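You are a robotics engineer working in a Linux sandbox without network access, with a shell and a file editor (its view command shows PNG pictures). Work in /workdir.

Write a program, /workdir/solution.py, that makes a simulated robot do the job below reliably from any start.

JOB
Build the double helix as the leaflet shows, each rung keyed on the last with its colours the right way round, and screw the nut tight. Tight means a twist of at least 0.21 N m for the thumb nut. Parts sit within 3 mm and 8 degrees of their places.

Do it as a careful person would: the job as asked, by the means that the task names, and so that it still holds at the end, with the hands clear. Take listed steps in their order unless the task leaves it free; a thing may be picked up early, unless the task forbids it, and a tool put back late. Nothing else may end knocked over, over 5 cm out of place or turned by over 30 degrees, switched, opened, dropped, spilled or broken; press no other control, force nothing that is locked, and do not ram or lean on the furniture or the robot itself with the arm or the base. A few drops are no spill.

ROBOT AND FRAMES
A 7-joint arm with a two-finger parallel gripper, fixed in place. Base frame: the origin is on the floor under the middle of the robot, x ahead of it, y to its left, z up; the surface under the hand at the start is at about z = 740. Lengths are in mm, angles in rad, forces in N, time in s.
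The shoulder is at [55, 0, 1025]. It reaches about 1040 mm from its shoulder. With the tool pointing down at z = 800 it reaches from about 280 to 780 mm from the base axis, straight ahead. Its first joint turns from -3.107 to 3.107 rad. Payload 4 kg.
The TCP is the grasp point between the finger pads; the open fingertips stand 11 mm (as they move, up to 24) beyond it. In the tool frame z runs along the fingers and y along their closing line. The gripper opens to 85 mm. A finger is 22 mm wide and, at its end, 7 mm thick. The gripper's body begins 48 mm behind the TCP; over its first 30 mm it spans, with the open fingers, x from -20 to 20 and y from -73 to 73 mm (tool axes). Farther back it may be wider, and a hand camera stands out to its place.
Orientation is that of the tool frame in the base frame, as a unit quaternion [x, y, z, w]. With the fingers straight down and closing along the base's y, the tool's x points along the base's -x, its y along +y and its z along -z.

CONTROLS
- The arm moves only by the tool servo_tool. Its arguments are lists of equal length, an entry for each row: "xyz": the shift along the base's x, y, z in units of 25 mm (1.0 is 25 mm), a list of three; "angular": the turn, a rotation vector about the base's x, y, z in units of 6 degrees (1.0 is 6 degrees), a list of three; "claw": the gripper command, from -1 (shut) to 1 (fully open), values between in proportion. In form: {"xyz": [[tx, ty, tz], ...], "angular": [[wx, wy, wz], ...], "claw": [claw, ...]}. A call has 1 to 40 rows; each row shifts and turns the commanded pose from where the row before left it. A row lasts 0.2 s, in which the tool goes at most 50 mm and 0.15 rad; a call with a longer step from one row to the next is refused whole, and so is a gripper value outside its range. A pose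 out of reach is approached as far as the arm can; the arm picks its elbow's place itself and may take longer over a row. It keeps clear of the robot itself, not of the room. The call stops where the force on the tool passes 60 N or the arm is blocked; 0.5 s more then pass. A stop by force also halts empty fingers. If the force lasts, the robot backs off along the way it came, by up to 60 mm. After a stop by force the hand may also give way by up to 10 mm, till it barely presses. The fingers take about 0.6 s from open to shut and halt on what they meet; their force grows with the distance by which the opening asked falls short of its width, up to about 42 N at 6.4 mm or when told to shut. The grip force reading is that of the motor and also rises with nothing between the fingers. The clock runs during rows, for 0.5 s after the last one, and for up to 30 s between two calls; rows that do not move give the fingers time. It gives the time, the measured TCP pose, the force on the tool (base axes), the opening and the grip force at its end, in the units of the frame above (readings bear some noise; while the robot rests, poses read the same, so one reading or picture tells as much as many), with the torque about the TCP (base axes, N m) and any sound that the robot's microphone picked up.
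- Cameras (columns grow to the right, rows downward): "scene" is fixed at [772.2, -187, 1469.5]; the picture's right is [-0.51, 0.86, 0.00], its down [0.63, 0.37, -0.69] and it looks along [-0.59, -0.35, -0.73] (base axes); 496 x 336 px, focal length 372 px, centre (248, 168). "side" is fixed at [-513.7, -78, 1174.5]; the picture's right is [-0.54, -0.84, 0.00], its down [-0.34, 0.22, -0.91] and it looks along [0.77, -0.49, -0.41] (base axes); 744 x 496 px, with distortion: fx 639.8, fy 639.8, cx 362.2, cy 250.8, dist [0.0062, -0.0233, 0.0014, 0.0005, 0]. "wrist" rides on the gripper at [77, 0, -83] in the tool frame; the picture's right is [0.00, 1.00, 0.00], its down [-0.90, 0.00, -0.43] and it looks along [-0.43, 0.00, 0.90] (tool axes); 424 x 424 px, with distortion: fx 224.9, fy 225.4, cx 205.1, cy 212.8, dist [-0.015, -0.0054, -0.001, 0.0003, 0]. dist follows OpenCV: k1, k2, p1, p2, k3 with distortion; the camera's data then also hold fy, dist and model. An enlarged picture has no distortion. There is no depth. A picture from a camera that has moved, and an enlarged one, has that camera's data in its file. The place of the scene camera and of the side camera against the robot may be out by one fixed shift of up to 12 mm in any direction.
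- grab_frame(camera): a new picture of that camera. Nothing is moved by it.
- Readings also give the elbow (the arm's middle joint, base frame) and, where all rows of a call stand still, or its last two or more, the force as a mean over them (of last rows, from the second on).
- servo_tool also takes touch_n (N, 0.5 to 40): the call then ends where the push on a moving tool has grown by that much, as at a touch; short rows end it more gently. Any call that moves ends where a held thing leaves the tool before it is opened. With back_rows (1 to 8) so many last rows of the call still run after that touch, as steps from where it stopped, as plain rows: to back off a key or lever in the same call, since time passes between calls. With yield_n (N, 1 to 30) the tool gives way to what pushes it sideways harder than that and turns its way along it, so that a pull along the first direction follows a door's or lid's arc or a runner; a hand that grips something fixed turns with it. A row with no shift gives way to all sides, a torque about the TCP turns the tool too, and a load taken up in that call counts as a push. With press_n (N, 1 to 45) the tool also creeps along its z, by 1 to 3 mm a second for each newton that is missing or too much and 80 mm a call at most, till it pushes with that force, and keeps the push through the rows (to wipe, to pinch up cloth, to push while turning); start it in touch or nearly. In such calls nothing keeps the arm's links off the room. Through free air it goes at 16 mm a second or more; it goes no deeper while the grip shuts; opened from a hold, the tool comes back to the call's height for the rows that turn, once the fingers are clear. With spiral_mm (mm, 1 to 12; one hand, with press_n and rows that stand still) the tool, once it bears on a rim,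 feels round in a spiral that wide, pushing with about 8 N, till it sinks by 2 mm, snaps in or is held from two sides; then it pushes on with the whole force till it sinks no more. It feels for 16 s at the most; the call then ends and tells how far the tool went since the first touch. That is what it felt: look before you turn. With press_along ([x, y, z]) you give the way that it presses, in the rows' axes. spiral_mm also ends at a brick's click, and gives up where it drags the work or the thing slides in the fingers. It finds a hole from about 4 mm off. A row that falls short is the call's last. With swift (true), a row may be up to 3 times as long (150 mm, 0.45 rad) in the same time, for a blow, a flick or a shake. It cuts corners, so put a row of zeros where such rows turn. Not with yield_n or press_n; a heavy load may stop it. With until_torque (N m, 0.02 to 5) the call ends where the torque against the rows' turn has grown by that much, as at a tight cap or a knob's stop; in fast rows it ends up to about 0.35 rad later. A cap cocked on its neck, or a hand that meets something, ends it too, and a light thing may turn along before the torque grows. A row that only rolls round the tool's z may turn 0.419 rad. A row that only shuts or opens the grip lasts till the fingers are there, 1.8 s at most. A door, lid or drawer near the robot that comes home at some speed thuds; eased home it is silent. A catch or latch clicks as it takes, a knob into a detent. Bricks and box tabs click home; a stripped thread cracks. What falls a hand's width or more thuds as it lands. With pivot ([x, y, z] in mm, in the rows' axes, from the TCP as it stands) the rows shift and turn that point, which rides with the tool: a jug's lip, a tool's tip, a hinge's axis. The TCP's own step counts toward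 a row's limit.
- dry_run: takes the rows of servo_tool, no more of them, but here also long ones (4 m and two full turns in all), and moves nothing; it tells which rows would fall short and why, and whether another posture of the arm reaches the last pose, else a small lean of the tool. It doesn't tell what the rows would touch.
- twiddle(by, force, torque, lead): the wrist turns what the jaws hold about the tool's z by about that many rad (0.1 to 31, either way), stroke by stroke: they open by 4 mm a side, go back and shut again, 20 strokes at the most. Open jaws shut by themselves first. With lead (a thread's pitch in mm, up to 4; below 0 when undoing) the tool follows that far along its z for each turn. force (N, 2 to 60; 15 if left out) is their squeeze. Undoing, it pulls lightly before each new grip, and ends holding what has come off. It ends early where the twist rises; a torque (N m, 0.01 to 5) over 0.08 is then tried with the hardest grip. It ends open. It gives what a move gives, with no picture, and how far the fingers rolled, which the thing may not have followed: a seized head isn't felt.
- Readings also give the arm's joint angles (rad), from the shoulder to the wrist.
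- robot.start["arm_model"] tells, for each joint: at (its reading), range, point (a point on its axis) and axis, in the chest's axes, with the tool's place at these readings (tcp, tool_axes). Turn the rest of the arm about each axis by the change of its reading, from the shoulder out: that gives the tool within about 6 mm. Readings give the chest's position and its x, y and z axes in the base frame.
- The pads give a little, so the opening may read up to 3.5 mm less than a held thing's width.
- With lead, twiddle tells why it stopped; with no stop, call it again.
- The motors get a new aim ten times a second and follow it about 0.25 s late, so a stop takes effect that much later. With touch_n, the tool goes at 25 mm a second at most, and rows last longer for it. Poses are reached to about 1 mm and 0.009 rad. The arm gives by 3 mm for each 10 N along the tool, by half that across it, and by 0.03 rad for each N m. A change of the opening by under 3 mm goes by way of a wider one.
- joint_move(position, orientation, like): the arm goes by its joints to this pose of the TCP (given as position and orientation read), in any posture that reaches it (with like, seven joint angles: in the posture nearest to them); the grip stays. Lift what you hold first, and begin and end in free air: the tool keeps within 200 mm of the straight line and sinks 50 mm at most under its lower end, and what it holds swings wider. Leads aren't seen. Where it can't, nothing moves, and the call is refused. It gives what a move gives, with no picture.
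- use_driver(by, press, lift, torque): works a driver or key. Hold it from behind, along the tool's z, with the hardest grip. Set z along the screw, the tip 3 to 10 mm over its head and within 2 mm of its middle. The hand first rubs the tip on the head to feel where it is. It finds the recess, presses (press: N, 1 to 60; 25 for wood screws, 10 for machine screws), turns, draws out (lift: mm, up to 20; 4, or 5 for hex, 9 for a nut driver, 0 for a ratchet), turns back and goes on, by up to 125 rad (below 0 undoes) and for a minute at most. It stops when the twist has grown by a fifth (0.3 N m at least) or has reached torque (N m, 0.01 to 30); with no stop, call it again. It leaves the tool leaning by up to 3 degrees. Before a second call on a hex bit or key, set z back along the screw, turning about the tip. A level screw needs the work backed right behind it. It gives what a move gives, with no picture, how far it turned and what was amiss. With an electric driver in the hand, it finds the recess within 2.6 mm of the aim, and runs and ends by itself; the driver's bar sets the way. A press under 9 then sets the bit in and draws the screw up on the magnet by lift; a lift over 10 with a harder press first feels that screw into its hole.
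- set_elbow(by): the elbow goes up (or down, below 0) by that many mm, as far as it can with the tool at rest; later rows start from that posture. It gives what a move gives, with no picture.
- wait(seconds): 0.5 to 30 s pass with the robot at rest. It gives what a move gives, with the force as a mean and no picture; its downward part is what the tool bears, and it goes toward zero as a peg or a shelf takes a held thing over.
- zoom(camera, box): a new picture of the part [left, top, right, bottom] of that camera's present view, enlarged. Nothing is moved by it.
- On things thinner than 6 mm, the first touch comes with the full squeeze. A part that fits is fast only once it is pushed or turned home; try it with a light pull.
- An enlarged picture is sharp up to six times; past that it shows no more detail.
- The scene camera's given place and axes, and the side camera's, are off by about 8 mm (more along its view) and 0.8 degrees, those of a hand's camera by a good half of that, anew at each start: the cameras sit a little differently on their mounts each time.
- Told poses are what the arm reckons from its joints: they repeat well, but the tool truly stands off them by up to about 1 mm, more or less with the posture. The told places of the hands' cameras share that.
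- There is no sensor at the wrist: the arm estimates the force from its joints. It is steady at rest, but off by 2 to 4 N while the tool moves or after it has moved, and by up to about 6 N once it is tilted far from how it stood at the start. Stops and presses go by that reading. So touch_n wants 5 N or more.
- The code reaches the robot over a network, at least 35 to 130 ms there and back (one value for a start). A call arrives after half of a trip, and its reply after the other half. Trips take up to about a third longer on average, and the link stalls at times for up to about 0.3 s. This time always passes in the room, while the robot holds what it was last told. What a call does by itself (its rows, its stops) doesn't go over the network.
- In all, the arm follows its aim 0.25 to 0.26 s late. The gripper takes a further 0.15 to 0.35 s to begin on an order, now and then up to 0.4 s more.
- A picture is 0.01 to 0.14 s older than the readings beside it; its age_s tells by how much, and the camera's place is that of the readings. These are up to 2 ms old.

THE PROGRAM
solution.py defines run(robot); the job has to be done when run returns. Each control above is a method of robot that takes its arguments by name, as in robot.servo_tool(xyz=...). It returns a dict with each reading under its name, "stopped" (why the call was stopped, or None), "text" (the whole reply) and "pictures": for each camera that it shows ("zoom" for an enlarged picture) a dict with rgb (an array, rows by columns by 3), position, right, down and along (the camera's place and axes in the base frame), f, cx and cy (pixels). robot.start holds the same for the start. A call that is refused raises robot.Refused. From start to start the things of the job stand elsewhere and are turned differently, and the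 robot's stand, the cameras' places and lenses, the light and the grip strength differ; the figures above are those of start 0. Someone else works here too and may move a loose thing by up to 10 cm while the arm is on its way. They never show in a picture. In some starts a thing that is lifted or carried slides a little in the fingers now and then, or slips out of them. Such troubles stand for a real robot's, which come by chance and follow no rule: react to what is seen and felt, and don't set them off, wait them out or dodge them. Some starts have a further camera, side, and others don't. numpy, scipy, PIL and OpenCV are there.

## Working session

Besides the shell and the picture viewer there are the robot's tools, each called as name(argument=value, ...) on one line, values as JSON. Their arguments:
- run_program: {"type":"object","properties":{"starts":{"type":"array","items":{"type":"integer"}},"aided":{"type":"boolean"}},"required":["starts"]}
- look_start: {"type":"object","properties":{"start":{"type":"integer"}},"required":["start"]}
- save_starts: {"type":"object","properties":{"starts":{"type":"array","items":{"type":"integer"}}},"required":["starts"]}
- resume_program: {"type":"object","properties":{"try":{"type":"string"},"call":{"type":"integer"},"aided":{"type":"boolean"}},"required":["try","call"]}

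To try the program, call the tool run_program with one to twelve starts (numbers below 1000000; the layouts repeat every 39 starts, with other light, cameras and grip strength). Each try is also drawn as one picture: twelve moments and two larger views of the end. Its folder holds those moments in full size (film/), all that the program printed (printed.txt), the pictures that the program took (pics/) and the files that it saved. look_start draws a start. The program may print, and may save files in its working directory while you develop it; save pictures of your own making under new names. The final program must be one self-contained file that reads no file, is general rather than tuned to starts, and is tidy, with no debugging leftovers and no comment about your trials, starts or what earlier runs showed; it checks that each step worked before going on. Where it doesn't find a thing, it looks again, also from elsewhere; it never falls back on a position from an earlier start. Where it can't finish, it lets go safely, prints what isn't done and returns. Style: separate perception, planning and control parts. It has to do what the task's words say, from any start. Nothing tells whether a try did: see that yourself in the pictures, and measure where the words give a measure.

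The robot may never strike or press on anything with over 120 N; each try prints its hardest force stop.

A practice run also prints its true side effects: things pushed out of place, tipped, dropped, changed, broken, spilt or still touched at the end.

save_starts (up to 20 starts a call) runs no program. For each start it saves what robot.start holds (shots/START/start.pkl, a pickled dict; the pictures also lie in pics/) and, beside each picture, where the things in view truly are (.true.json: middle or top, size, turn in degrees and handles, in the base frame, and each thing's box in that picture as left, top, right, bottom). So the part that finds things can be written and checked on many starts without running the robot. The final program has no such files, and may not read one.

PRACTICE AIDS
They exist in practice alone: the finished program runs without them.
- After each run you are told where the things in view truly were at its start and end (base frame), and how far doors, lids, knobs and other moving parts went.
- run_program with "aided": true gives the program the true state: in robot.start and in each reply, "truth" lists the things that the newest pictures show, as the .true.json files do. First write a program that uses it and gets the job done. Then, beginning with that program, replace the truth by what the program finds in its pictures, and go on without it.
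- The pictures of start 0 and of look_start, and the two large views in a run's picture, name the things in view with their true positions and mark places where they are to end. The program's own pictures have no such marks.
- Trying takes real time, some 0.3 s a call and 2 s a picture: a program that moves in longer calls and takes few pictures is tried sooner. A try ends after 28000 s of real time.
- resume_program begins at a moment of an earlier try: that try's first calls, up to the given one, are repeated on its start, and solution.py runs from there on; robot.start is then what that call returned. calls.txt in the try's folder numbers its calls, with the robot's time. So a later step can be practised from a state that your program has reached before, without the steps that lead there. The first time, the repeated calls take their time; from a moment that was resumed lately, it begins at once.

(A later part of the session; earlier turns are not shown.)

```bash
cd /workdir && sed -n '/DRILL OVER/,$p' runs/047_start7/trace.txt | grep -a "Setback\|^put\|^elbow\|^level\|^shut\|all round\|measure fallen" | sed -e 's/ e\[.*j\[/ j[/' -e "s/\['out of reach.*//" | cut -c1-170 | head -70
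```

```text
#177 from_all_round all round green 0.82 <-70.6 -410.1 740.6|0.4 -0.0 64.3> 0.39
all round nut 0.80 <6.0 -434.0 759.6|-0.4 0.1 33.4> 179.57
level 6 blue <-70.6 -410.1 740.6|0.0 0.0 64.3>
shut t680 <-84.7 -439.9 768.8|-0.1 20.0 -116.1> j[-1.7  1.   0.4  1.4 -0.3  1.2  0.1]  
level 7 yellow <375.0 -594.7 740.1|0.0 0.0 -94.2>
shut t725 <378.0 -561.7 768.7|-0.0 19.9 85.1> j[-1.   0.9 -0.1  1.4  0.5  0.6  2. ]  
level 8 red <310.9 -459.2 740.1|0.0 0.0 -92.5>
shut t768 <310.3 -492.5 769.3|0.2 20.1 -93.4> j[-1.1  1.1  0.3  1.  -0.4  1.4 -0.2]  
put t782 <346.4 -464.5 777.3|-0.8 29.9 59.5> j[-0.7  0.8  0.1  1.7  0.8  0.6  1.1]   0.00 <0.2 -0.6 -0.1|-0.0 -0.0 0.1>
level 8 red <327.9 -496.3 740.1|0.0 0.0 60.0>
shut t793 <345.2 -467.8 769.6|0.2 19.7 60.1> j[-0.9  0.8 -0.1  1.6  0.6  0.7  1.4]  
level 9 blue <-132.5 -557.5 740.1|0.0 0.0 -94.8>
Setback: the green and blue rung is not as it was seen.
#236 from_all_round all round green 0.87 <-130.0 -557.7 764.1|-23.2 7.2 -95.7> 155.74
#237 from_all_round all round green 0.88 <-130.0 -557.6 764.0|-23.2 7.4 -95.7> 155.67
#238 from_all_round all round green 0.87 <-130.1 -557.7 764.1|-23.2 7.3 -95.8> 155.69
#239 from_all_round all round nut 0.78 <5.8 -434.1 759.4|-0.0 -0.1 32.7> 179.86
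level 9 blue <-130.1 -557.7 764.1|-23.2 7.3 -95.8>
#242 neighbours #243 measure measure fallen green 0.79 <-130.1 -557.9 763.9|-22.9 7.1 -95.7>
shut t931 <-123.6 -527.0 774.8|23.2 10.9 92.2> j[-1.6  0.8  0.1  1.8  0.8  0.4  2.6]  
put t959 <317.1 -506.8 778.7|24.3 12.7 -52.3> j[-1.2  1.2  0.2  0.9 -0.5  1.5  0.5]   155.35 <-0.0 0.1 0.2|0.2 0.1 0.3>
#261 from_all_round all round nut 0.70 <5.7 -434.0 759.8|-0.2 -0.4 1.6> 179.57
#262 from_all_round all round green 0.87 <305.9 -476.7 763.8|-22.8 7.0 118.6> 156.13
level 9 blue <305.9 -476.7 763.8|-22.8 7.0 118.6>
#267 neighbours #268 measure measure fallen green 0.86 <305.7 -476.9 763.8|-22.6 7.3 118.5>
shut t1043 <317.8 -506.1 775.2|-22.7 -11.1 126.6> j[-1.   1.2  0.7  1.  -0.9  1.6 -2.4]  
put t1052 <318.2 -506.1 777.3|-19.9 -11.1 127.1> j[-1.   1.2  0.7  1.  -0.9  1.6 -2.5]   158.39 <0.7 -0.2 0.2|-0.3 0.1 -0.2>
#279 from_all_round all round nut 0.71 <5.8 -434.1 759.9|-0.2 0.3 31.8> 179.64
#280 from_all_round all round green 0.88 <304.0 -477.3 764.1|-23.0 7.1 120.4> 155.90
level 9 blue <304.0 -477.3 764.1|-23.0 7.1 120.4>
#287 neighbours #288 measure measure fallen green 0.81 <304.1 -477.7 763.9|-22.8 7.1 120.5>
shut t1134 <317.7 -506.7 775.1|23.0 11.1 -51.6> j[-1.1  1.2  0.5  1.  -0.7  1.5  0.6]  
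put t1146 <317.1 -506.2 776.9|19.1 11.7 -53.5> j[-1.   1.1  0.5  1.  -0.7  1.5  0.6]   159.50 <-0.8 0.6 -0.0|-0.1 -0.1 0.1>
#299 from_all_round all round nut 0.71 <5.9 -434.1 759.8|-0.3 0.3 31.5> 179.63
#300 from_all_round all round green 0.86 <302.8 -477.3 764.2|-23.0 7.0 120.5> 155.98
level 9 blue <302.8 -477.3 764.2|-23.0 7.0 120.5>
#305 neighbours #306 measure measure fallen green 0.88 <302.8 -477.4 763.8|-22.6 7.3 120.5>
shut t1233 <317.1 -505.7 774.7|-22.9 -11.1 128.4> j[-1.2  1.1  0.2  1.  -0.4  1.4 -2.6]  
put t1243 <316.8 -505.2 776.7|-19.9 -11.1 126.8> j[-1.2  1.1  0.2  1.  -0.4  1.4 -2.7]   158.28 <-0.6 0.5 -0.0|-0.2 0.1 0.0>
#317 from_all_round all round nut 0.78 <6.0 -433.9 759.7|-0.4 0.6 33.2> 179.25
#318 from_all_round all round green 0.83 <303.8 -476.7 764.2|-23.0 7.0 120.7> 155.98
level 9 blue <303.8 -476.7 764.2|-23.0 7.0 120.7>
#325 neighbours #326 measure measure fallen green 0.80 <303.9 -476.8 764.1|-22.8 7.0 120.8>
shut t1326 <317.6 -506.4 775.6|22.9 11.1 -51.3> j[-1.3  1.1 -0.1  0.9 -0.2  1.4  0.4]  
put t1336 <317.9 -506.0 777.8|20.1 11.1 -55.0> j[-1.3  1.1 -0.1  1.  -0.2  1.3  0.3]   159.51 <-0.3 0.1 0.1|-0.2 0.0 -0.1>
#337 from_all_round all round nut 0.75 <5.9 -434.1 759.6|-0.5 -0.1 31.4> 179.54
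#338 from_all_round all round green 0.89 <305.0 -476.5 764.0|-22.9 7.0 118.4> 156.10
level 9 blue <305.0 -476.5 764.0|-22.9 7.0 118.4>
elbow t1414 <295.4 -420.1 1020.3|50.0 -5.4 103.0> j[-0.8  0.8 -0.2  1.   0.7  1.9  2.5]  
#341 neighbours #342 measure measure fallen green 0.86 <305.6 -476.9 764.2|-22.3 7.1 118.5>
shut t1428 <339.9 -498.1 774.0|50.3 -5.0 103.3> j[-0.8  1.4 -0.1  0.7  0.7  1.7  2.4]  
elbow t1450 <280.3 -460.7 1019.7|-45.5 -0.1 -85.3> j[-0.6  0.9  0.4  0.9  0.4  1.8 -0.5]  
elbow t1472 <-49.7 -404.5 1019.6|-60.2 -0.2 -74.9> j[-0.8  0.4  0.5  2.1  1.   1.1 -0.7]  
put t1481 <-49.3 -404.0 776.6|-60.0 -0.5 -73.7> j[-0.8  1.1  0.5  2.1  1.2  0.6 -1.4]   30.50 <0.1 -0.8 2.4|0.3 0.7 0.3>
#358 from_all_round all round green 0.70 <-61.3 -430.8 741.0|-0.1 -0.3 -101.2> 0.35
all round nut 0.68 <5.8 -434.3 759.8|-0.4 0.3 2.8> 179.51
level 9 green <-61.3 -430.8 741.0|0.0 0.0 -101.2>
shut t1545 <-68.2 -462.9 768.7|-0.1 20.3 -101.5> j[-1.6  1.   0.4  1.3 -0.3  1.3  0.3]  
#373 neighbours #374 measure measure fallen nut 0.99 <6.0 -434.4 759.2|0.1 -0.0 3.5>
shut t1586 <-1.2 -442.0 765.8|-0.0 30.1 -131.4> j[-1.6  1.   0.5  1.3 -0.6  1.4 -0. ]  
elbow t1601 <82.1 -349.8 1019.7|-0.2 -60.1 31.0> j[-2.   0.7 -0.   1.5 -0.6  1.9  2.6]  
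put t1614 <33.0 -464.9 766.1|-0.9 -60.0 31.4> j[-2.   1.3 -0.   0.9 -0.5  1.8  2.6]   89.70 <-0.0 0.1 -0.4|0.1 0.2 -0.2>
#385 from_all_round all round nut 0.69 <38.5 -462.1 755.7|78.5 51.6 115.2> 89.79
#390 neighbours #391 measure measure fallen nut 0.95 <38.6 -462.8 755.1|78.1 52.5 115.9>
shut t1682 <49.5 -459.4 772.6|-7.5 0.3 -153.7> j[-1.4  0.8  0.3  1.7 -0.2  0.8 -1. ]  
elbow t1696 <-21.4 -433.7 1020.0|0.2 48.6 9.4> j[-1.3  0.4 -0.2  1.8  0.9  1.3  0.9]  
put t1704 <-21.0 -434.8 767.7|0.3 48.7 9.8> j[-1.3  0.9 -0.1  1.9  1.2  1.   0.3]   41.69 <-0.6 0.7 1.2|-0.2 -0.1 0.1>
#404 from_all_round all round nut 0.83 <-23.9 -435.0 740.0|-0.5 -0.1 -1.6> 0.52
shut t1768 <-24.4 -434.6 766.9|0.1 -0.1 -108.0> j[-1.8  0.7  0.   1.9 -0.   0.6 -0.1]  
```

```bash
cd /workdir; ls; wc -l src/*.py; cat dev/final.sh; md5sum solution.py final_v1.py
```

```text
__pycache__
dev
final_v1.py
pics
runs
shots
solution.py
src
src_before_fallen
src_v2
src_v3
src_v4
src_v5
src_v6
src_v7
start0
    44 src/0_head.py
    84 src/a_geometry.py
   154 src/b_shapes.py
   119 src/c_parts.py
   153 src/d_view.py
   197 src/e_detect.py
    80 src/e_fallen.py
    38 src/e_held.py
    25 src/f_calib.py
   215 src/f_look.py
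   641 src/g_plan.py
   123 src/h_control.py
   576 src/i_job.py
  2449 total
#!/bin/bash
# the clean build: src without its trace lines
cd /workdir; python3 - <<'PY'
import glob,re
text='\n\n'.join(open(f).read() for f in sorted(glob.glob('src/*.py')))
text=''.join(l for l in text.splitlines(True) if not re.match(r'\s*trace\(',l))
assert 'trace' not in text
open('solution.py','w').write(text)
PY
python3 -m py_compile solution.py
58eabda138b2650f2233e2bab3212fdf  solution.py
58eabda138b2650f2233e2bab3212fdf  final_v1.py
```

```bash
cd /workdir; cat src/g_plan.py
```

```text
# --------------------------------------------------------------------------
# Planning: grips, reach, clearance and routes
# --------------------------------------------------------------------------

LEAN = np.radians(20)       # keeps the hand's body off the rod down to the lowest seat
STEEP = np.radians(44)      # a hand that leans more goes only up and down
TILTING = 280.0             # the height over the table at which the hand takes on a steep lean and gives it up
MOST_LEAN = np.radians(65)  # of the hand over the table
RUNG_OPENING = 30.0
NUT_OPENING = 48.0
LETTING_GO = 7.0            # how far the fingers open where they are close to the table
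HOVER = 55.0                # height over a grip from which the hand looks and sets out
FOREARM_STATIONS, FOREARM_RADII = (45, 90, 135, 180), (58, 62, 66, 70)   # spheres, from the wrist on


def tool_axes(yaw, lean=0.0):
    """Fingers down and the camera toward `yaw`; the hand's body leans that way by `lean`."""
    return turn(UP * yaw) @ turn((0, lean, 0)) @ DOWNWARD


def rung_grip(lean=LEAN):
    """The tool's pose on a rung's +x arm, between the hub and the purple ball."""
    axes = tool_axes(0, lean)
    tips = np.array([28 - 9 * lean, 0, 2.5 + 11 * abs(np.sin(lean))])
    return Pose(tips - fingertip(ARM_WIDTH) * axes[:, 2], axes)


def nut_grip(yaw, lean=0.0):
    """The tool's pose on the nut, with the pads' middle line through the middle of the knob."""
    axes = tool_axes(yaw, lean)
    beyond = (9.0 - 11 * abs(np.sin(lean))) / np.cos(lean)
    return Pose(UP * 12 - (fingertip(NUT_WIDTH) - beyond) * axes[:, 2], axes)


class Reach:
    """What the arm can do with its elbow up."""

    def __init__(self, start):
        model = start["arm_model"]
        chest = Pose(start["chest position"], np.array(start["chest axes"]).T)
        joints = chest(model["point"])
        self.shoulder = np.array([*joints[0, :2], joints[1, 2]])
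        self.upper, self.fore, self.hand = (
            np.linalg.norm(a - b) for a, b in ((joints[3], joints[1]), (joints[5], joints[3]),
                                               (chest(model["tcp"]), joints[5])))
        self.longest, self.facing = self.upper + self.fore, chest.yaw

    def wrist(self, pose):
        return pose.p - self.hand * pose.R[:, 2] - self.shoulder

    def forearm(self, pose):
        """The direction from the elbow to the wrist."""
        wrist = self.wrist(pose)
        span = np.linalg.norm(wrist)
        corner = np.arccos(np.clip((span ** 2 + self.fore ** 2 - self.upper ** 2) / (2 * span * self.fore), -1, 1))
        pitch = np.arcsin(wrist[2] / span) - corner
        return heading(bearing(wrist)) * np.cos(pitch) + UP * np.sin(pitch)

    def forearm_centres(self, pose):
        return self.shoulder + self.wrist(pose) - np.outer(FOREARM_STATIONS, self.forearm(pose))

    def posture(self, pose):
        """Shoulder to wrist distance, the wrist's bend (all of it, and the part along the arm) and its roll."""
        wrist, forearm = self.wrist(pose), self.forearm(pose)
        axis, across = np.cross(forearm, pose.R[:, 2]), np.cross(UP, heading(bearing(wrist)))
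        roll = np.arctan2(axis @ pose.R[:, 0], -axis @ pose.R[:, 1])
        return np.linalg.norm(wrist), np.arccos(forearm @ pose.R[:, 2]), axis @ across, roll

    def easy_joints(self, pose):
        """Joint angles like those with which the arm holds that pose with its elbow up."""
        return [wrap(bearing(self.wrist(pose)) - self.facing), 0.3, 0.0, 1.5, 0.0, 1.2, self.posture(pose)[3]]

    def strain(self, pose):
        """Zero in comfort, rising toward the joints' ends, infinite beyond them."""
        span, bend, forward, roll = self.posture(pose)
        margins = np.array([(self.longest - 7 - span) / 40, (span - 275) / 50, (1.95 - bend) / 0.15,
                            (forward - 0.1) / 0.25])
        if margins.min() < 0 or (pose.tilt > STEEP and abs(roll - self.posture(self.eased(pose))[3]) > np.pi):
            return np.inf
        return float((np.maximum(1 - margins, 0) ** 2).sum() + 0.7 * max(abs(roll) - 2.9, 0) / 0.25)

    def within(self, pose):
        """The pose, moved toward or away from the shoulder until the arm has some room left."""
        wrist = self.wrist(pose)
        radius = np.hypot(wrist[0], wrist[1])
        near, far = (np.sqrt(max(span ** 2 - wrist[2] ** 2, 200.0 ** 2)) for span in (285, self.longest - 14))

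        def at(r):
            return pose.shifted(heading(bearing(wrist)) * (r - radius))

        def overbent(r):
            return self.posture(at(r))[1] - 1.88

        best = np.clip(radius, near, far)
        return at(brentq(overbent, near, best, xtol=0.5) if overbent(near) < 0 < overbent(best) else best)

    def eased(self, pose, share=1.0):
        """A steeply leaning hand, raised over everything and brought by that share to a slight lean."""
        spin = share * (pose.tilt - LEAN) * unit(np.cross(UP, pose.R[:, 2]))
        return self.within(Pose((*pose.p[:2], max(pose.p[2], TABLE_Z + TILTING)), turn(spin) @ pose.R))

    def easing(self, pose):
        """The poses by which the hand gives up a steep lean; none if it has no such lean."""
        if pose.tilt <= STEEP:
            return []
        column = [self.within(pose.raised(dz)) for dz in np.arange(30, TABLE_Z + TILTING - pose.p[2], 30)]
        return column + [self.eased(pose, share) for share in np.linspace(0, 1, 6)]

    def swing(self, a, roll, b):
        """The turn about the vertical from a to b that keeps the last joint (now at `roll`) in its range."""
        here, there = bearing(self.wrist(a)), bearing(self.wrist(b))
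        target = self.posture(b)[3]
        return (wrap(there - here) + target + wrap(b.yaw - there - target)
                - roll - wrap(a.yaw - here - roll))


def hand_body(opening, load=None):
    """Spheres that enclose the hand and its load, in the tool frame."""
    half, tip = opening / 2, fingertip(opening)
    spheres = [(0, 0, z, 42) for z in (-115, -150, -190, -230)] + [(0, 0, -300, 55)]
    spheres += [(-38, 0, -92, 20), (-38, 0, -112, 20), (79, 0, -93, 24), (52, 0, -115, 14)]
    for s in (-1, 1):
        spheres += [(x, s * (half + 4), z, 7) for x in (-5, 5) for z in (tip - 6, tip - 16, tip - 26)]
        spheres += [(x, s * (half + y), tip - z, 11) for x in (-8, 8) for y, z in ((8, 37), (21, 47), (29, 62))]
        spheres += [(0, s * (43 + 0.25 * half), -62, 22), (0, s * 20, -72, 28), (58, s * 25, -150, 28)]
    if load is not None:
        spheres += [(*load((x, 0, 12)), 16) for x in (-50, -25, 0, 25, 50)]
    return Cluster(spheres)


def rung_body():
    spheres = [(*(11 * heading(i * np.pi / 6) + UP * z), 3) for i in range(12) for z in (3, 14)]
    for end in (Pose(), HALF_TURN):
        spheres += [(*end((x, 0, 10.5)), 7.5) for x in (6, 20, 30, 40, 50)]
        spheres += [(*end(PURPLE_BALL), 6), (*end((46, 21.5, 22)), 3.5), (*end(8.5 * heading(TWIST) + UP * 16), 5)]
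    return Cluster(spheres)


def nut_body():
    rings = ((8.5, 3), (13, 8), (13, 16))
    spheres = [(*(r * heading(i * np.pi / 6) + UP * z), 3) for i in range(12) for r, z in rings]
    return Cluster(spheres + [(0, 0, 9.5, 9.5)])


RUNG_BODY, NUT_BODY, LEAFLET_BODY = rung_body(), nut_body(), leaflet_body(5)
RUNG_BOX = Block.box((-58, -22, 0), (58, 22, 25))
STAND_BODY = (Drum(70, 0, 16.3), Drum(15, 0, 35), Drum(5, 0, ROD_TOP + NUT_HEIGHT))

# How a part can lie on the table, as (trouble, slant): upright, on its side and on its back.
RUNG_RESTS = ((0, 0), (1, 1.52), (1.4, 2.73))
NUT_RESTS = ((0, 0), (1, np.pi / 2), (2, np.pi))


class Thing:
    """A loose part: the nut, or a rung, whose kind is the colour of its +x arm.

    A part counts as fallen unless it lies upright and flat on the table.
    """

    def __init__(self, kind, pose, fallen=False):
        self.kind, self.pose, self.fallen = kind, pose, fallen
        if kind == "nut":
            self.name, self.ends, self.model = "nut", ["nut"], FALLEN_NUT if fallen else NUT
            self.body, self.bounds, self.spine, self.opening = NUT_BODY, NUT_BODY, [(0, 0, 10)], NUT_OPENING
        else:
            self.name, self.ends = f"{kind} and {PARTNER[kind]} rung", [kind, PARTNER[kind]]
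            self.model, self.body, self.bounds = FALLEN_RUNG if fallen else RUNG, RUNG_BODY, RUNG_BOX
            self.spine, self.opening = [(x, 0, 10) for x in range(-44, 45, 22)], RUNG_OPENING

    @property
    def middle(self):
        return self.pose(UP * 10)

    def by_arm(self, kind):
        """The part's pose with x along the arm of that colour."""
        return self.pose if kind == self.kind else self.pose @ HALF_TURN

    def width(self, load):
        """What the fingers open by when the part lies in them like that."""
        return NUT_WIDTH if self.kind == "nut" else ARM_WIDTH if abs(load.R[1, 1]) > 0.7 else ARM_HEIGHT


def grown(hull, points):
    """The convex hull, on the table, of a hull and further points."""
    return ConvexHull([p[:2] for p in points] + ([] if hull is None else list(hull.points[hull.vertices])))


def outside(hull, points):
    """How far points lie outside a hull."""
    return (points[:, :2] @ hull.equations[:, :2].T + hull.equations[:, 2]).max(1)


class Scene:
    """What is known of the table."""

    def __init__(self):
        self.table = TABLE_Z
        self.stand = None
        self.levels = 0
        self.leaflet = None
        self.things = []
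        self.spread = None
        self.ground = None
        self.tried = []             # how fallen parts have lain in the fingers since the last rung went on

    def missing(self):
        """Whether a part that is still needed has not been seen."""
        kinds = [t.kind for t in self.things]
        return "nut" not in kinds or any(
            sum(k in pair for k in kinds) < sum(c in pair for c in STRAND[self.levels:]) for pair in PARTNER.items())

    def correct(self, place, things):
        """Let what was found at a closer look take the place of what was thought to be there."""
        self.things = things + [old for old in self.things if np.linalg.norm((old.middle - place)[:2]) > 10 and all(
            np.linalg.norm(old.middle - new.middle) > 15 for new in things)]

    def mark_ground(self, robot_at):
        """The job's things outline the part of the table that is theirs; with the robot, the room to move in."""
        rim = [self.stand(70 * heading(angle)) for angle in range(6)]
        self.spread = grown(self.spread, [t.pose.p for t in self.things] + rim)
        board = [] if self.leaflet is None else list(self.leaflet(leaflet_point([-210, 210], 150)))
        self.ground = grown(self.spread, [robot_at] + board)

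    def obstacles(self, without=(), exact=False):
        """(solid, pose) of the things on the table: their true shapes, or else generous bounds."""
        solids = [(t.body if exact else t.bounds, t.pose) for t in self.things if t not in without]
        if self.leaflet is not None:
            solids.append((LEAFLET_BODY, self.leaflet))
        if self.stand is not None and "stand" not in without:
            solids += [(drum, self.stand) for drum in STAND_BODY]
            if exact:
                solids += [(RUNG_BODY, self.stand @ seat(level)) for level in range(self.levels)]
            elif self.levels:
                solids.append((Drum(59, 0, seat(self.levels).p[2] + 9), self.stand))
        return solids

    def clearance(self, reach, poses, opening, load=None, without=(), exact=False):
        """The least gap between the hand and forearm, at each of the poses, and the table with the things on it."""
        body = hand_body(opening, load)
        points = np.vstack([np.vstack([pose(body.centres), reach.forearm_centres(pose)]) for pose in poses])
        radii = np.tile(np.r_[body.radii, FOREARM_RADII], len(poses))
        heights = points[:, 2] - radii - self.table
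        gaps = np.full(len(points), 200.0) if "table" in without else heights
        for solid, place in self.obstacles(without, exact):
            gaps = np.minimum(gaps, solid.distance(place.inv()(points)) - radii)
        if self.ground is not None:
            gaps = np.where(heights < 270, np.minimum(gaps, 150 - outside(self.ground, points) - radii), gaps)
        return gaps.reshape(len(poses), -1).min(1)


def pose_cost(scene, reach, poses, opening, without=(), exact=False):
    """How awkward it is to hold these poses: infinite if one is out of reach or touches something."""
    strain = max(reach.strain(pose) for pose in poses)
    if not np.isfinite(strain):
        return np.inf
    gap = scene.clearance(reach, poses, opening, without=(*without, "table"), exact=exact).min()
    return strain + 2 * max(1 - gap / 25, 0) ** 2 if gap > 4 else np.inf


def in_line(a, b):
    """Whether two poses lie about one over the other and are turned alike."""
    return a.raised(b.p[2] - a.p[2]).near(b, 100, 0.35)


def route(scene, reach, start, roll, goal, opening, load=None, without=()):
    """Legs of poses to the goal: up, round the shoulder as low as is clear, and down. None if there is no way."""
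    first, last = ([], []) if in_line(start, goal) else (reach.easing(start), reach.easing(goal))
    a, b = ([start] + first)[-1], ([goal] + last)[-1]
    swing = reach.swing(a, roll + wrap(reach.posture(a)[3] - reach.posture(start)[3]), b)
    polar = [(np.linalg.norm(v[:2]), bearing(v)) for v in (a.p - reach.shoulder, b.p - reach.shoulder)]
    arc = wrap(polar[1][1] - polar[0][1])
    level_a, level_b = turn(-UP * a.yaw) @ a.R, turn(-UP * b.yaw) @ b.R
    lean = rotvec(level_b @ level_a.T)
    count = int(max(np.linalg.norm(b.p - a.p) / 20, abs(swing) / 0.1, np.linalg.norm(lean) / 0.1)) + 2

    def across(s, floor, inward):
        radius = polar[0][0] + s * (polar[1][0] - polar[0][0]) - inward * np.sin(np.pi * s)
        p = reach.shoulder + radius * heading(polar[0][1] + s * arc)
        climb = min(1.4 * s, 1) if b.p[2] > a.p[2] else max(1.4 * s - 0.4, 0)
        p[2] = max(floor, a.p[2] + climb * (b.p[2] - a.p[2]))
        return reach.within(Pose(p, turn(UP * (a.yaw + s * swing)) @ turn(s * lean) @ level_a))

    def column(pose, floor):
        rise = floor - pose.p[2]
        heights = np.linspace(0, rise, int(rise / 20) + 2)[1:] if rise > 0 else []
        return [reach.within(pose.raised(dz)) for dz in heights]

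    ends = scene.clearance(reach, [start, goal], opening, load, without)
    lowest, best = min(a.p[2], b.p[2]), (-10, None)
    for floor in np.arange(lowest, max(lowest, scene.table + 350) + 1, 30):
        for inward in (0, 70, 140, -70):
            legs = [first + column(a, floor), [across(s, floor, inward) for s in np.linspace(0, 1, count)[1:]],
                    column(b, floor)[-2::-1] + last[::-1] + [goal]]
            poses = [pose for leg in legs for pose in leg]
            away = np.array([[sum(np.multiply(pose.gap(end), (1, 100))) for end in (start, goal)] for pose in poses])
            wanted = np.minimum((ends - 6 + 0.1 * away).min(1), 22)
< truncated lines 297-360 >
..._cost(scene, reach, thing, grip, opening):
    """The cost of a grip that may even brush other things."""
    poses = [short_of(thing, grip, d) for d in (0, 12, 30)] + [reach.within(short_of(thing, grip, HOVER))]
    gap = scene.clearance(reach, poses, opening, without=(thing, "table"), exact=True).min()
    cost = np.inf if gap < -3 else max(reach.strain(pose) for pose in poses) + max(1 - gap / 6, 0) + max(-gap, 0)
    if np.isfinite(cost) and grip.tilt > STEEP:
        cost += pose_cost(scene, reach, reach.easing(poses[-1]), opening, (thing,), exact=True)
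    return cost


def holds_from_any_side(thing):
    """(tool's pose on the part, the angle by which the closing fingers roll the part about its x axis)."""
    if thing.kind == "nut":
        return [(Pose(UP * 12, tool_axes(flat, lean)) @ Pose(UP * (5 - fingertip(NUT_WIDTH))), 0)
                for flat in np.radians(np.arange(15, 180, 30)) for lean in np.radians(np.arange(0, 360, 15))]
    holds = [(rolled(roll) @ rung_grip(lean), 0) for roll in (0, np.pi) for lean in (LEAN, 0)] + [(rung_grip(-LEAN), 0)]
    return holds + [(rolled(side * np.pi / 2) @ rung_grip(lean).shifted((2, 0, 3)), side * askew)
                    for side, lean in ((-1, 0), (1, 0), (1, LEAN), (1, 0.7)) for askew in (0, 0.1, 0.2, 0.3)]


def awkward_ways(thing, table, tried=()):
    """Ways to take a fallen or hemmed-in part that keep the hand off the table, if only just.

    The cheapest lets the part be set down the most upright; a hold costs more each time that it has been tried.
    """
    ways = []
    for kind, (hold, askew), roll, shallow in itertools.product(
            thing.ends, holds_from_any_side(thing), (Pose(), HALF_TURN), (0, 2.5, 5)):
        hold = hold @ roll @ Pose(-UP * shallow)
        grip, load = thing.by_arm(kind) @ rolled(askew) @ hold, hold.inv()
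        if grip.slant < np.pi - MOST_LEAN:
            continue
        rest, repeats = set_down(thing, load), sum(load.near(old, 7, 0.15) for old in tried)
        cost = 1.5 * DETOUR + 4 * unrest(thing, rest.slant, rest(UP * 10)[2]) + repeats
        cost += 0.5 * grip.tilt + 4 * abs(askew) + 0.04 * shallow ** 2
        for tight, opening in enumerate(thing.width(load) + np.array([14, 6 + 10 * abs(askew)])):
            height = grip.p[2] - table - hand_body(opening).extent(-grip.R[2])
            if height > 0:
                ways.append(Way(cost + 0.5 * tight + max(1 - height / 6, 0), kind, grip, opening))
    return ways


def unrest(part, slant, height):
    """How badly a part ends up that is let go at that slant, with its middle at that height."""
    rests = NUT_RESTS if part.kind == "nut" else RUNG_RESTS
    return np.min([trouble + np.abs(slant - rest) for trouble, rest in rests], 0) + 0.06 * (height - 10)


def set_down(part, load, steepest=MOST_LEAN):
    """The pose over a spot in which to let a held part go: as upright and low as the hand and the table allow.

    From there it drops onto its underside, or at least onto the next side on the way to it.
    """
    leans, sides = (a.ravel() for a in np.meshgrid(np.arange(0, steepest, 0.05), np.radians(np.arange(0, 360, 15))))
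    cone = np.c_[np.sin(leans) * np.cos(sides), np.sin(leans) * np.sin(sides), np.cos(leans)]
    downs = np.vstack([-load.R[:, 2], cone])
    ups = -downs @ load.R
    depths = part.body.extent(-ups)
    drops = np.maximum(hand_body(part.width(load) + LETTING_GO).extent(downs) - downs @ load.p - depths, 0)
    slants = np.arccos(np.clip(ups[:, 2], -1, 1))
    barred = (drops > 5) | (depths + 10 * ups[:, 2] > 40) | (downs[:, 2] < np.cos(steepest))
    best = np.argmin(unrest(part, slants, depths + drops + 10 * ups[:, 2]) + 10 * barred)
    axes = turn(unit(np.cross(ups[best], UP)) * slants[best])
    axes = turn(-UP * bearing(axes[:, 0])) @ axes
    return Pose(UP * (depths[best] + drops[best]) - axes[:, 2] * (10, 10, 0), axes)


def rests_to_try(scene, part, load):
    """Poses in which to let a held part go, the best first. The hand leans all the way only if less may not do."""
    full, part_way, slight = (set_down(part, load, share * MOST_LEAN) for share in (1, 0.72, 0.4))
    return [part_way, full, slight] if part_way.slant < TIPPING and len(scene.tried) < 2 else [full, part_way, slight]


def next_grip(part, rest, colour):
    """The tool's pose over a spot for taking a part again that was let go there in the pose `rest`."""
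    if rest.slant > 2:
        return min(awkward_ways(Thing(part.kind, rest, fallen=True), 0), key=lambda way: way.cost).grip
    return nut_grip(0) if part.kind == "nut" else part.pose.inv() @ part.by_arm(colour) @ RUNG_GRIP


def lined_up(reach, thing, way, tool):
    """Whether the tool, at that pose, can go straight on to take the part that way."""
    return reach.within(short_of(thing, way.grip, HOVER)).near(tool, 25, 0.3)


def best_grip(scene, reach, thing, colour, tool=None):
    """The cheapest of the ways to take a part, best by its arm of that colour; its cost is infinite if none works.

    With the tool's pose given, the ways for which it is lined up are preferred.
    """

    def cheapest(ways, cost_of):
        best = Way(np.inf, None, None, None)
        if tool is not None:
            ways = [way._replace(cost=way.cost + 1.5 * (not lined_up(reach, thing, way, tool))) for way in ways]
        for way in sorted(ways, key=lambda way: way.cost):
            if way.cost < best.cost:
                cost = way.cost + cost_of(scene, reach, thing, way.grip, way.opening)
                best = way._replace(cost=cost) if cost < best.cost else best
        return best

    best = cheapest([] if thing.fallen else ways_to_take(reach, thing, colour), pick_cost)
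    return best if best.grip is not None else cheapest(awkward_ways(thing, scene.table, scene.tried), awkward_cost)


def fit_for_rod(part, load):
    """Whether a part lies in the fingers well enough to be carried to its place on the rod."""
    tool = load.inv()
    if part.kind == "nut":
        return load.slant > np.pi - 0.05 and np.linalg.norm(load(UP * 12)[:2]) < 1.5 and load.p[2] < 32
    x, _, z = tool(UP * 18) - RUNG_GRIP(UP * 18)
    return abs(x) < 5 and -3.5 < z < 6 and tool.tilt > LEAN - 0.06 and tool.gap(RUNG_GRIP)[1] < 0.2


def carry_cost(scene, reach, place):
    """How awkward it is to carry a rung by its +x arm between the rod's tip and that place."""
    low = place @ RUNG_GRIP
    high = low.raised(scene.stand.p[2] + ROD_TOP + 12 - place.p[2])
    return pose_cost(scene, reach, [low, low.raised(45), high], 24, ("stand",))


def thread_cost(scene, reach, level, colour):
    return carry_cost(scene, reach, scene.stand @ strand_end(level, colour))


def work_cost(scene, reach):
    """How awkward the worst of the remaining parts is to put on, with the stand where it is."""
    bare = copy.copy(scene)
    bare.things = []
    nut = nut_grip(bearing(scene.stand.p - reach.shoulder)).shifted(scene.stand(UP * (ROD_TOP + 12)))
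    return max([reach.strain(nut)] + [min(thread_cost(bare, reach, level, colour) for colour in (own, PARTNER[own]))
                                      for level, own in enumerate(STRAND) if level >= scene.levels])


def stand_is_workable(scene, reach):
    return work_cost(scene, reach) < 1.5 and reach.posture(
        nut_grip(0).shifted(scene.stand(UP * (ROD_TOP + 12))))[0] < reach.longest - 12


def stand_place(scene, reach):
    """The nearest place for the stand at which the hand can work on it, best with nothing in the way."""
    trial, options = copy.copy(scene), []
    inward = bearing(reach.shoulder - scene.stand.p)
    for distance in range(12, 121, 12):
        for side in np.radians(np.arange(0, 360, 30)):
            margin = scene.stand.shifted((distance - 6) * heading(inward + side))
            trial.stand = margin
            if outside(scene.spread, margin.p[None])[0] < -30 and stand_is_workable(trial, reach):
                place = scene.stand.shifted(distance * heading(inward + side))
                crowd = sum(np.linalg.norm((t.pose(t.spine) - place.p)[:, :2], axis=1).min() < 92 for t in scene.things)
                options.append((crowd + distance / 20 + 0.1 * abs(wrap(side)), place))
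        if options and distance >= 36:
            break
    return min(options, key=lambda option: option[0], default=(0, None))[1]


def rod_grip(scene, reach, shift):
    """The tool's pose on the rod for sliding the stand by `shift`, or None.

    So that the stand does not tip, the grip is low, and best with the fingers closing along the way.
    """
    height = min(seat(scene.levels).p[2] + 30, ROD_TOP - 3)

    def cost(grip):
        poses = [reach.within(grip @ Pose(-UP * 45)), grip, grip.shifted(shift)]
        tipping = height / 100 * abs(heading(grip.yaw) @ unit(shift))
        return tipping + pose_cost(scene, reach, poses, RUNG_OPENING, ("stand",))

    best = min((Pose(scene.stand(UP * height), tool_axes(yaw, 0.65)) @ Pose(-UP * 14)
                for yaw in np.radians(np.arange(0, 360, 15))), key=cost)
    return best if np.isfinite(cost(best)) else None


def choose_rung(scene, reach):
    """The rung for the next level and the arm to carry it by, or None.

    The rungs are shared out over all open levels, so that few have to be put down in between.
    A fallen one is left to the last, when there is the most room for setting it upright.
    """
    rungs = [t for t in scene.things if t.kind != "nut"]
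    costs, ways = np.full((len(STRAND) - scene.levels, len(rungs)), 1e4), {}
    later = copy.copy(scene)
    for i, own in enumerate(STRAND[scene.levels:]):
        later.levels = scene.levels + i
        for colour in (own, PARTNER[own]):
            threading = thread_cost(later, reach, later.levels, colour)
            for j, rung in enumerate(rungs):
                if colour not in rung.ends or np.isinf(threading):
                    continue
                if i == 0:
                    cost = 1.2 * (threading + best_grip(scene, reach, rung, colour).cost)
                elif rung.fallen:
                    cost = threading
                else:
                    cost = threading + min(pick_cost(later, reach, rung, rung.by_arm(colour) @ RUNG_GRIP), 1.5 * DETOUR)
                if cost < costs[i, j]:
                    costs[i, j], ways[i, j] = cost, (rung, colour)
    costs[0] -= 1e4 * (costs[0] < 1e4)
    chosen = dict(zip(*linear_sum_assignment(costs)))
    return ways.get((0, chosen.get(0)))


def lies_alone(scene, thing):
    centres = thing.pose(thing.body.centres)
    return all((solid.distance(at.inv()(centres)) - thing.body.radii).min() > 8
               for solid, at in scene.obstacles((thing,), exact=True))


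def choose_tangled(scene, reach):
    """Of the parts that have fallen on or against something, the one that is easiest to take; or None."""
    costs = {thing: best_grip(scene, reach, thing, thing.kind).cost
             for thing in scene.things if thing.fallen and not lies_alone(scene, thing)}
    return min((thing for thing in costs if np.isfinite(costs[thing])), key=costs.get, default=None)


def in_the_way(scene, reach):
    """A part that can be taken and another that it alone keeps the hand from, or None."""
    free = [t for t in scene.things if best_grip(scene, reach, t, t.kind).grip is not None]
    trial = copy.copy(scene)
    for blocker, thing in itertools.product(free, [t for t in scene.things if t not in free]):
        trial.things = [t for t in scene.things if t is not blocker]
        if best_grip(trial, reach, thing, thing.kind).grip is not None:
            return blocker, thing
    return None


def free_spot(scene, reach, thing, release, again, near, keep_off=()):
    """A bare place for a part, close to `near`, where it can be let go and taken again (tool poses over the place)."""
    ticks = np.arange(-500, 501, 20.0)
    places = np.array([(scene.stand.p[0] + x, scene.stand.p[1] + y, scene.table) for x in ticks for y in ticks])
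    places = places[outside(scene.spread, places) < -10]
    radius = np.linalg.norm((places - reach.shoulder)[:, :2], axis=1)
    effort = np.linalg.norm(places - near, axis=1) / 300 + np.maximum(np.abs(radius - 520) - 70, 0) / 50
    solids = scene.obstacles((thing,)) + list(keep_off)
    options = []
    for yaw in np.arange(0, 2 * np.pi, np.pi / 6):
        points = (places[:, None] + Pose.flat((0, 0, 0), yaw)(thing.spine)).reshape(-1, 3)
        room = np.min([solid.distance(at.inv()(points)) for solid, at in solids], 0).reshape(len(places), -1).min(1)
        options += [(e + max(60 - r, 0) / 20, Pose.flat(p, yaw)) for e, r, p in zip(effort, room, places) if r > 32]
    best = (np.inf, None)
    for cost, spot in sorted(options, key=lambda o: o[0]):
        if cost >= best[0]:
            break
        goal = spot @ release
        cost += pose_cost(scene, reach, [goal], thing.opening, (thing,), exact=True)
        if cost < best[0]:
            path = reach.easing(goal) or [reach.within(goal.raised(k * HOVER)) for k in (1, 2, 3)]
            path += way_off(reach, thing, goal) if thing.fallen else []
            cost += pose_cost(scene, reach, path, thing.opening, (thing,), exact=True)
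        if cost < best[0]:
            cost += min(pick_cost(scene, reach, thing, spot @ again), DETOUR)
        best = min(best, (cost, spot), key=lambda o: o[0])
    return best[1]


def viewpoints(reach, table, middle, side):
    """Poses for looking over the table: four along an arc, from that side on, then others to fall back on."""
    places = [(0.55, 490, 500, 0), (0, 430, 500, 0.4), (0, 490, 500, 0), (-0.55, 490, 500, 0),
              (-0.3, 660, 420, 0), (0.3, 660, 420, 0), (0.8, 400, 420, 0), (0.25, 380, 420, 0),
              (-0.25, 380, 420, 0), (-0.8, 400, 420, 0), (-1.15, 520, 480, 0), (1.15, 520, 480, 0)]
    return [overlook(reach, reach.shoulder * (1, 1, 0) + radius * heading(middle + side * angle) + UP * table, *how)
            for angle, radius, *how in places]


def overlook(reach, point, height, outward=0.0):
    """A pose with the camera at that height over a point of the table, looking down or by that angle outward."""
    axes = tool_axes(bearing(point - reach.shoulder), -0.35 - outward)
    return reach.within(Pose(point + UP * height - axes @ (77, 0, -83), axes))


def inspection_poses(scene, reach, place):
    """Poses that show a place of the table from all round."""
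    spot = Pose.flat((*place[:2], scene.table), bearing(place - reach.shoulder))
    return [overlook(reach, spot((ahead, aside, 0)), 400)
            for ahead, aside in ((-60, 130), (-60, -130), (90, 0), (70, -190), (70, 190))]


def calibration_poses(reach, stand):
    """Poses over the rod that show the stand from all sides."""
    out = bearing(stand.p - reach.shoulder)
    return [reach.within(Pose(stand.p + heading(out + yaw) * (30 + 20 * lean) + UP * 290, tool_axes(out + yaw, lean)))
            for yaw, lean in ((2.4, 0.35), (1.2, 0), (0, -0.25), (-1.2, 0.1), (-2.4, 0.35))]
```

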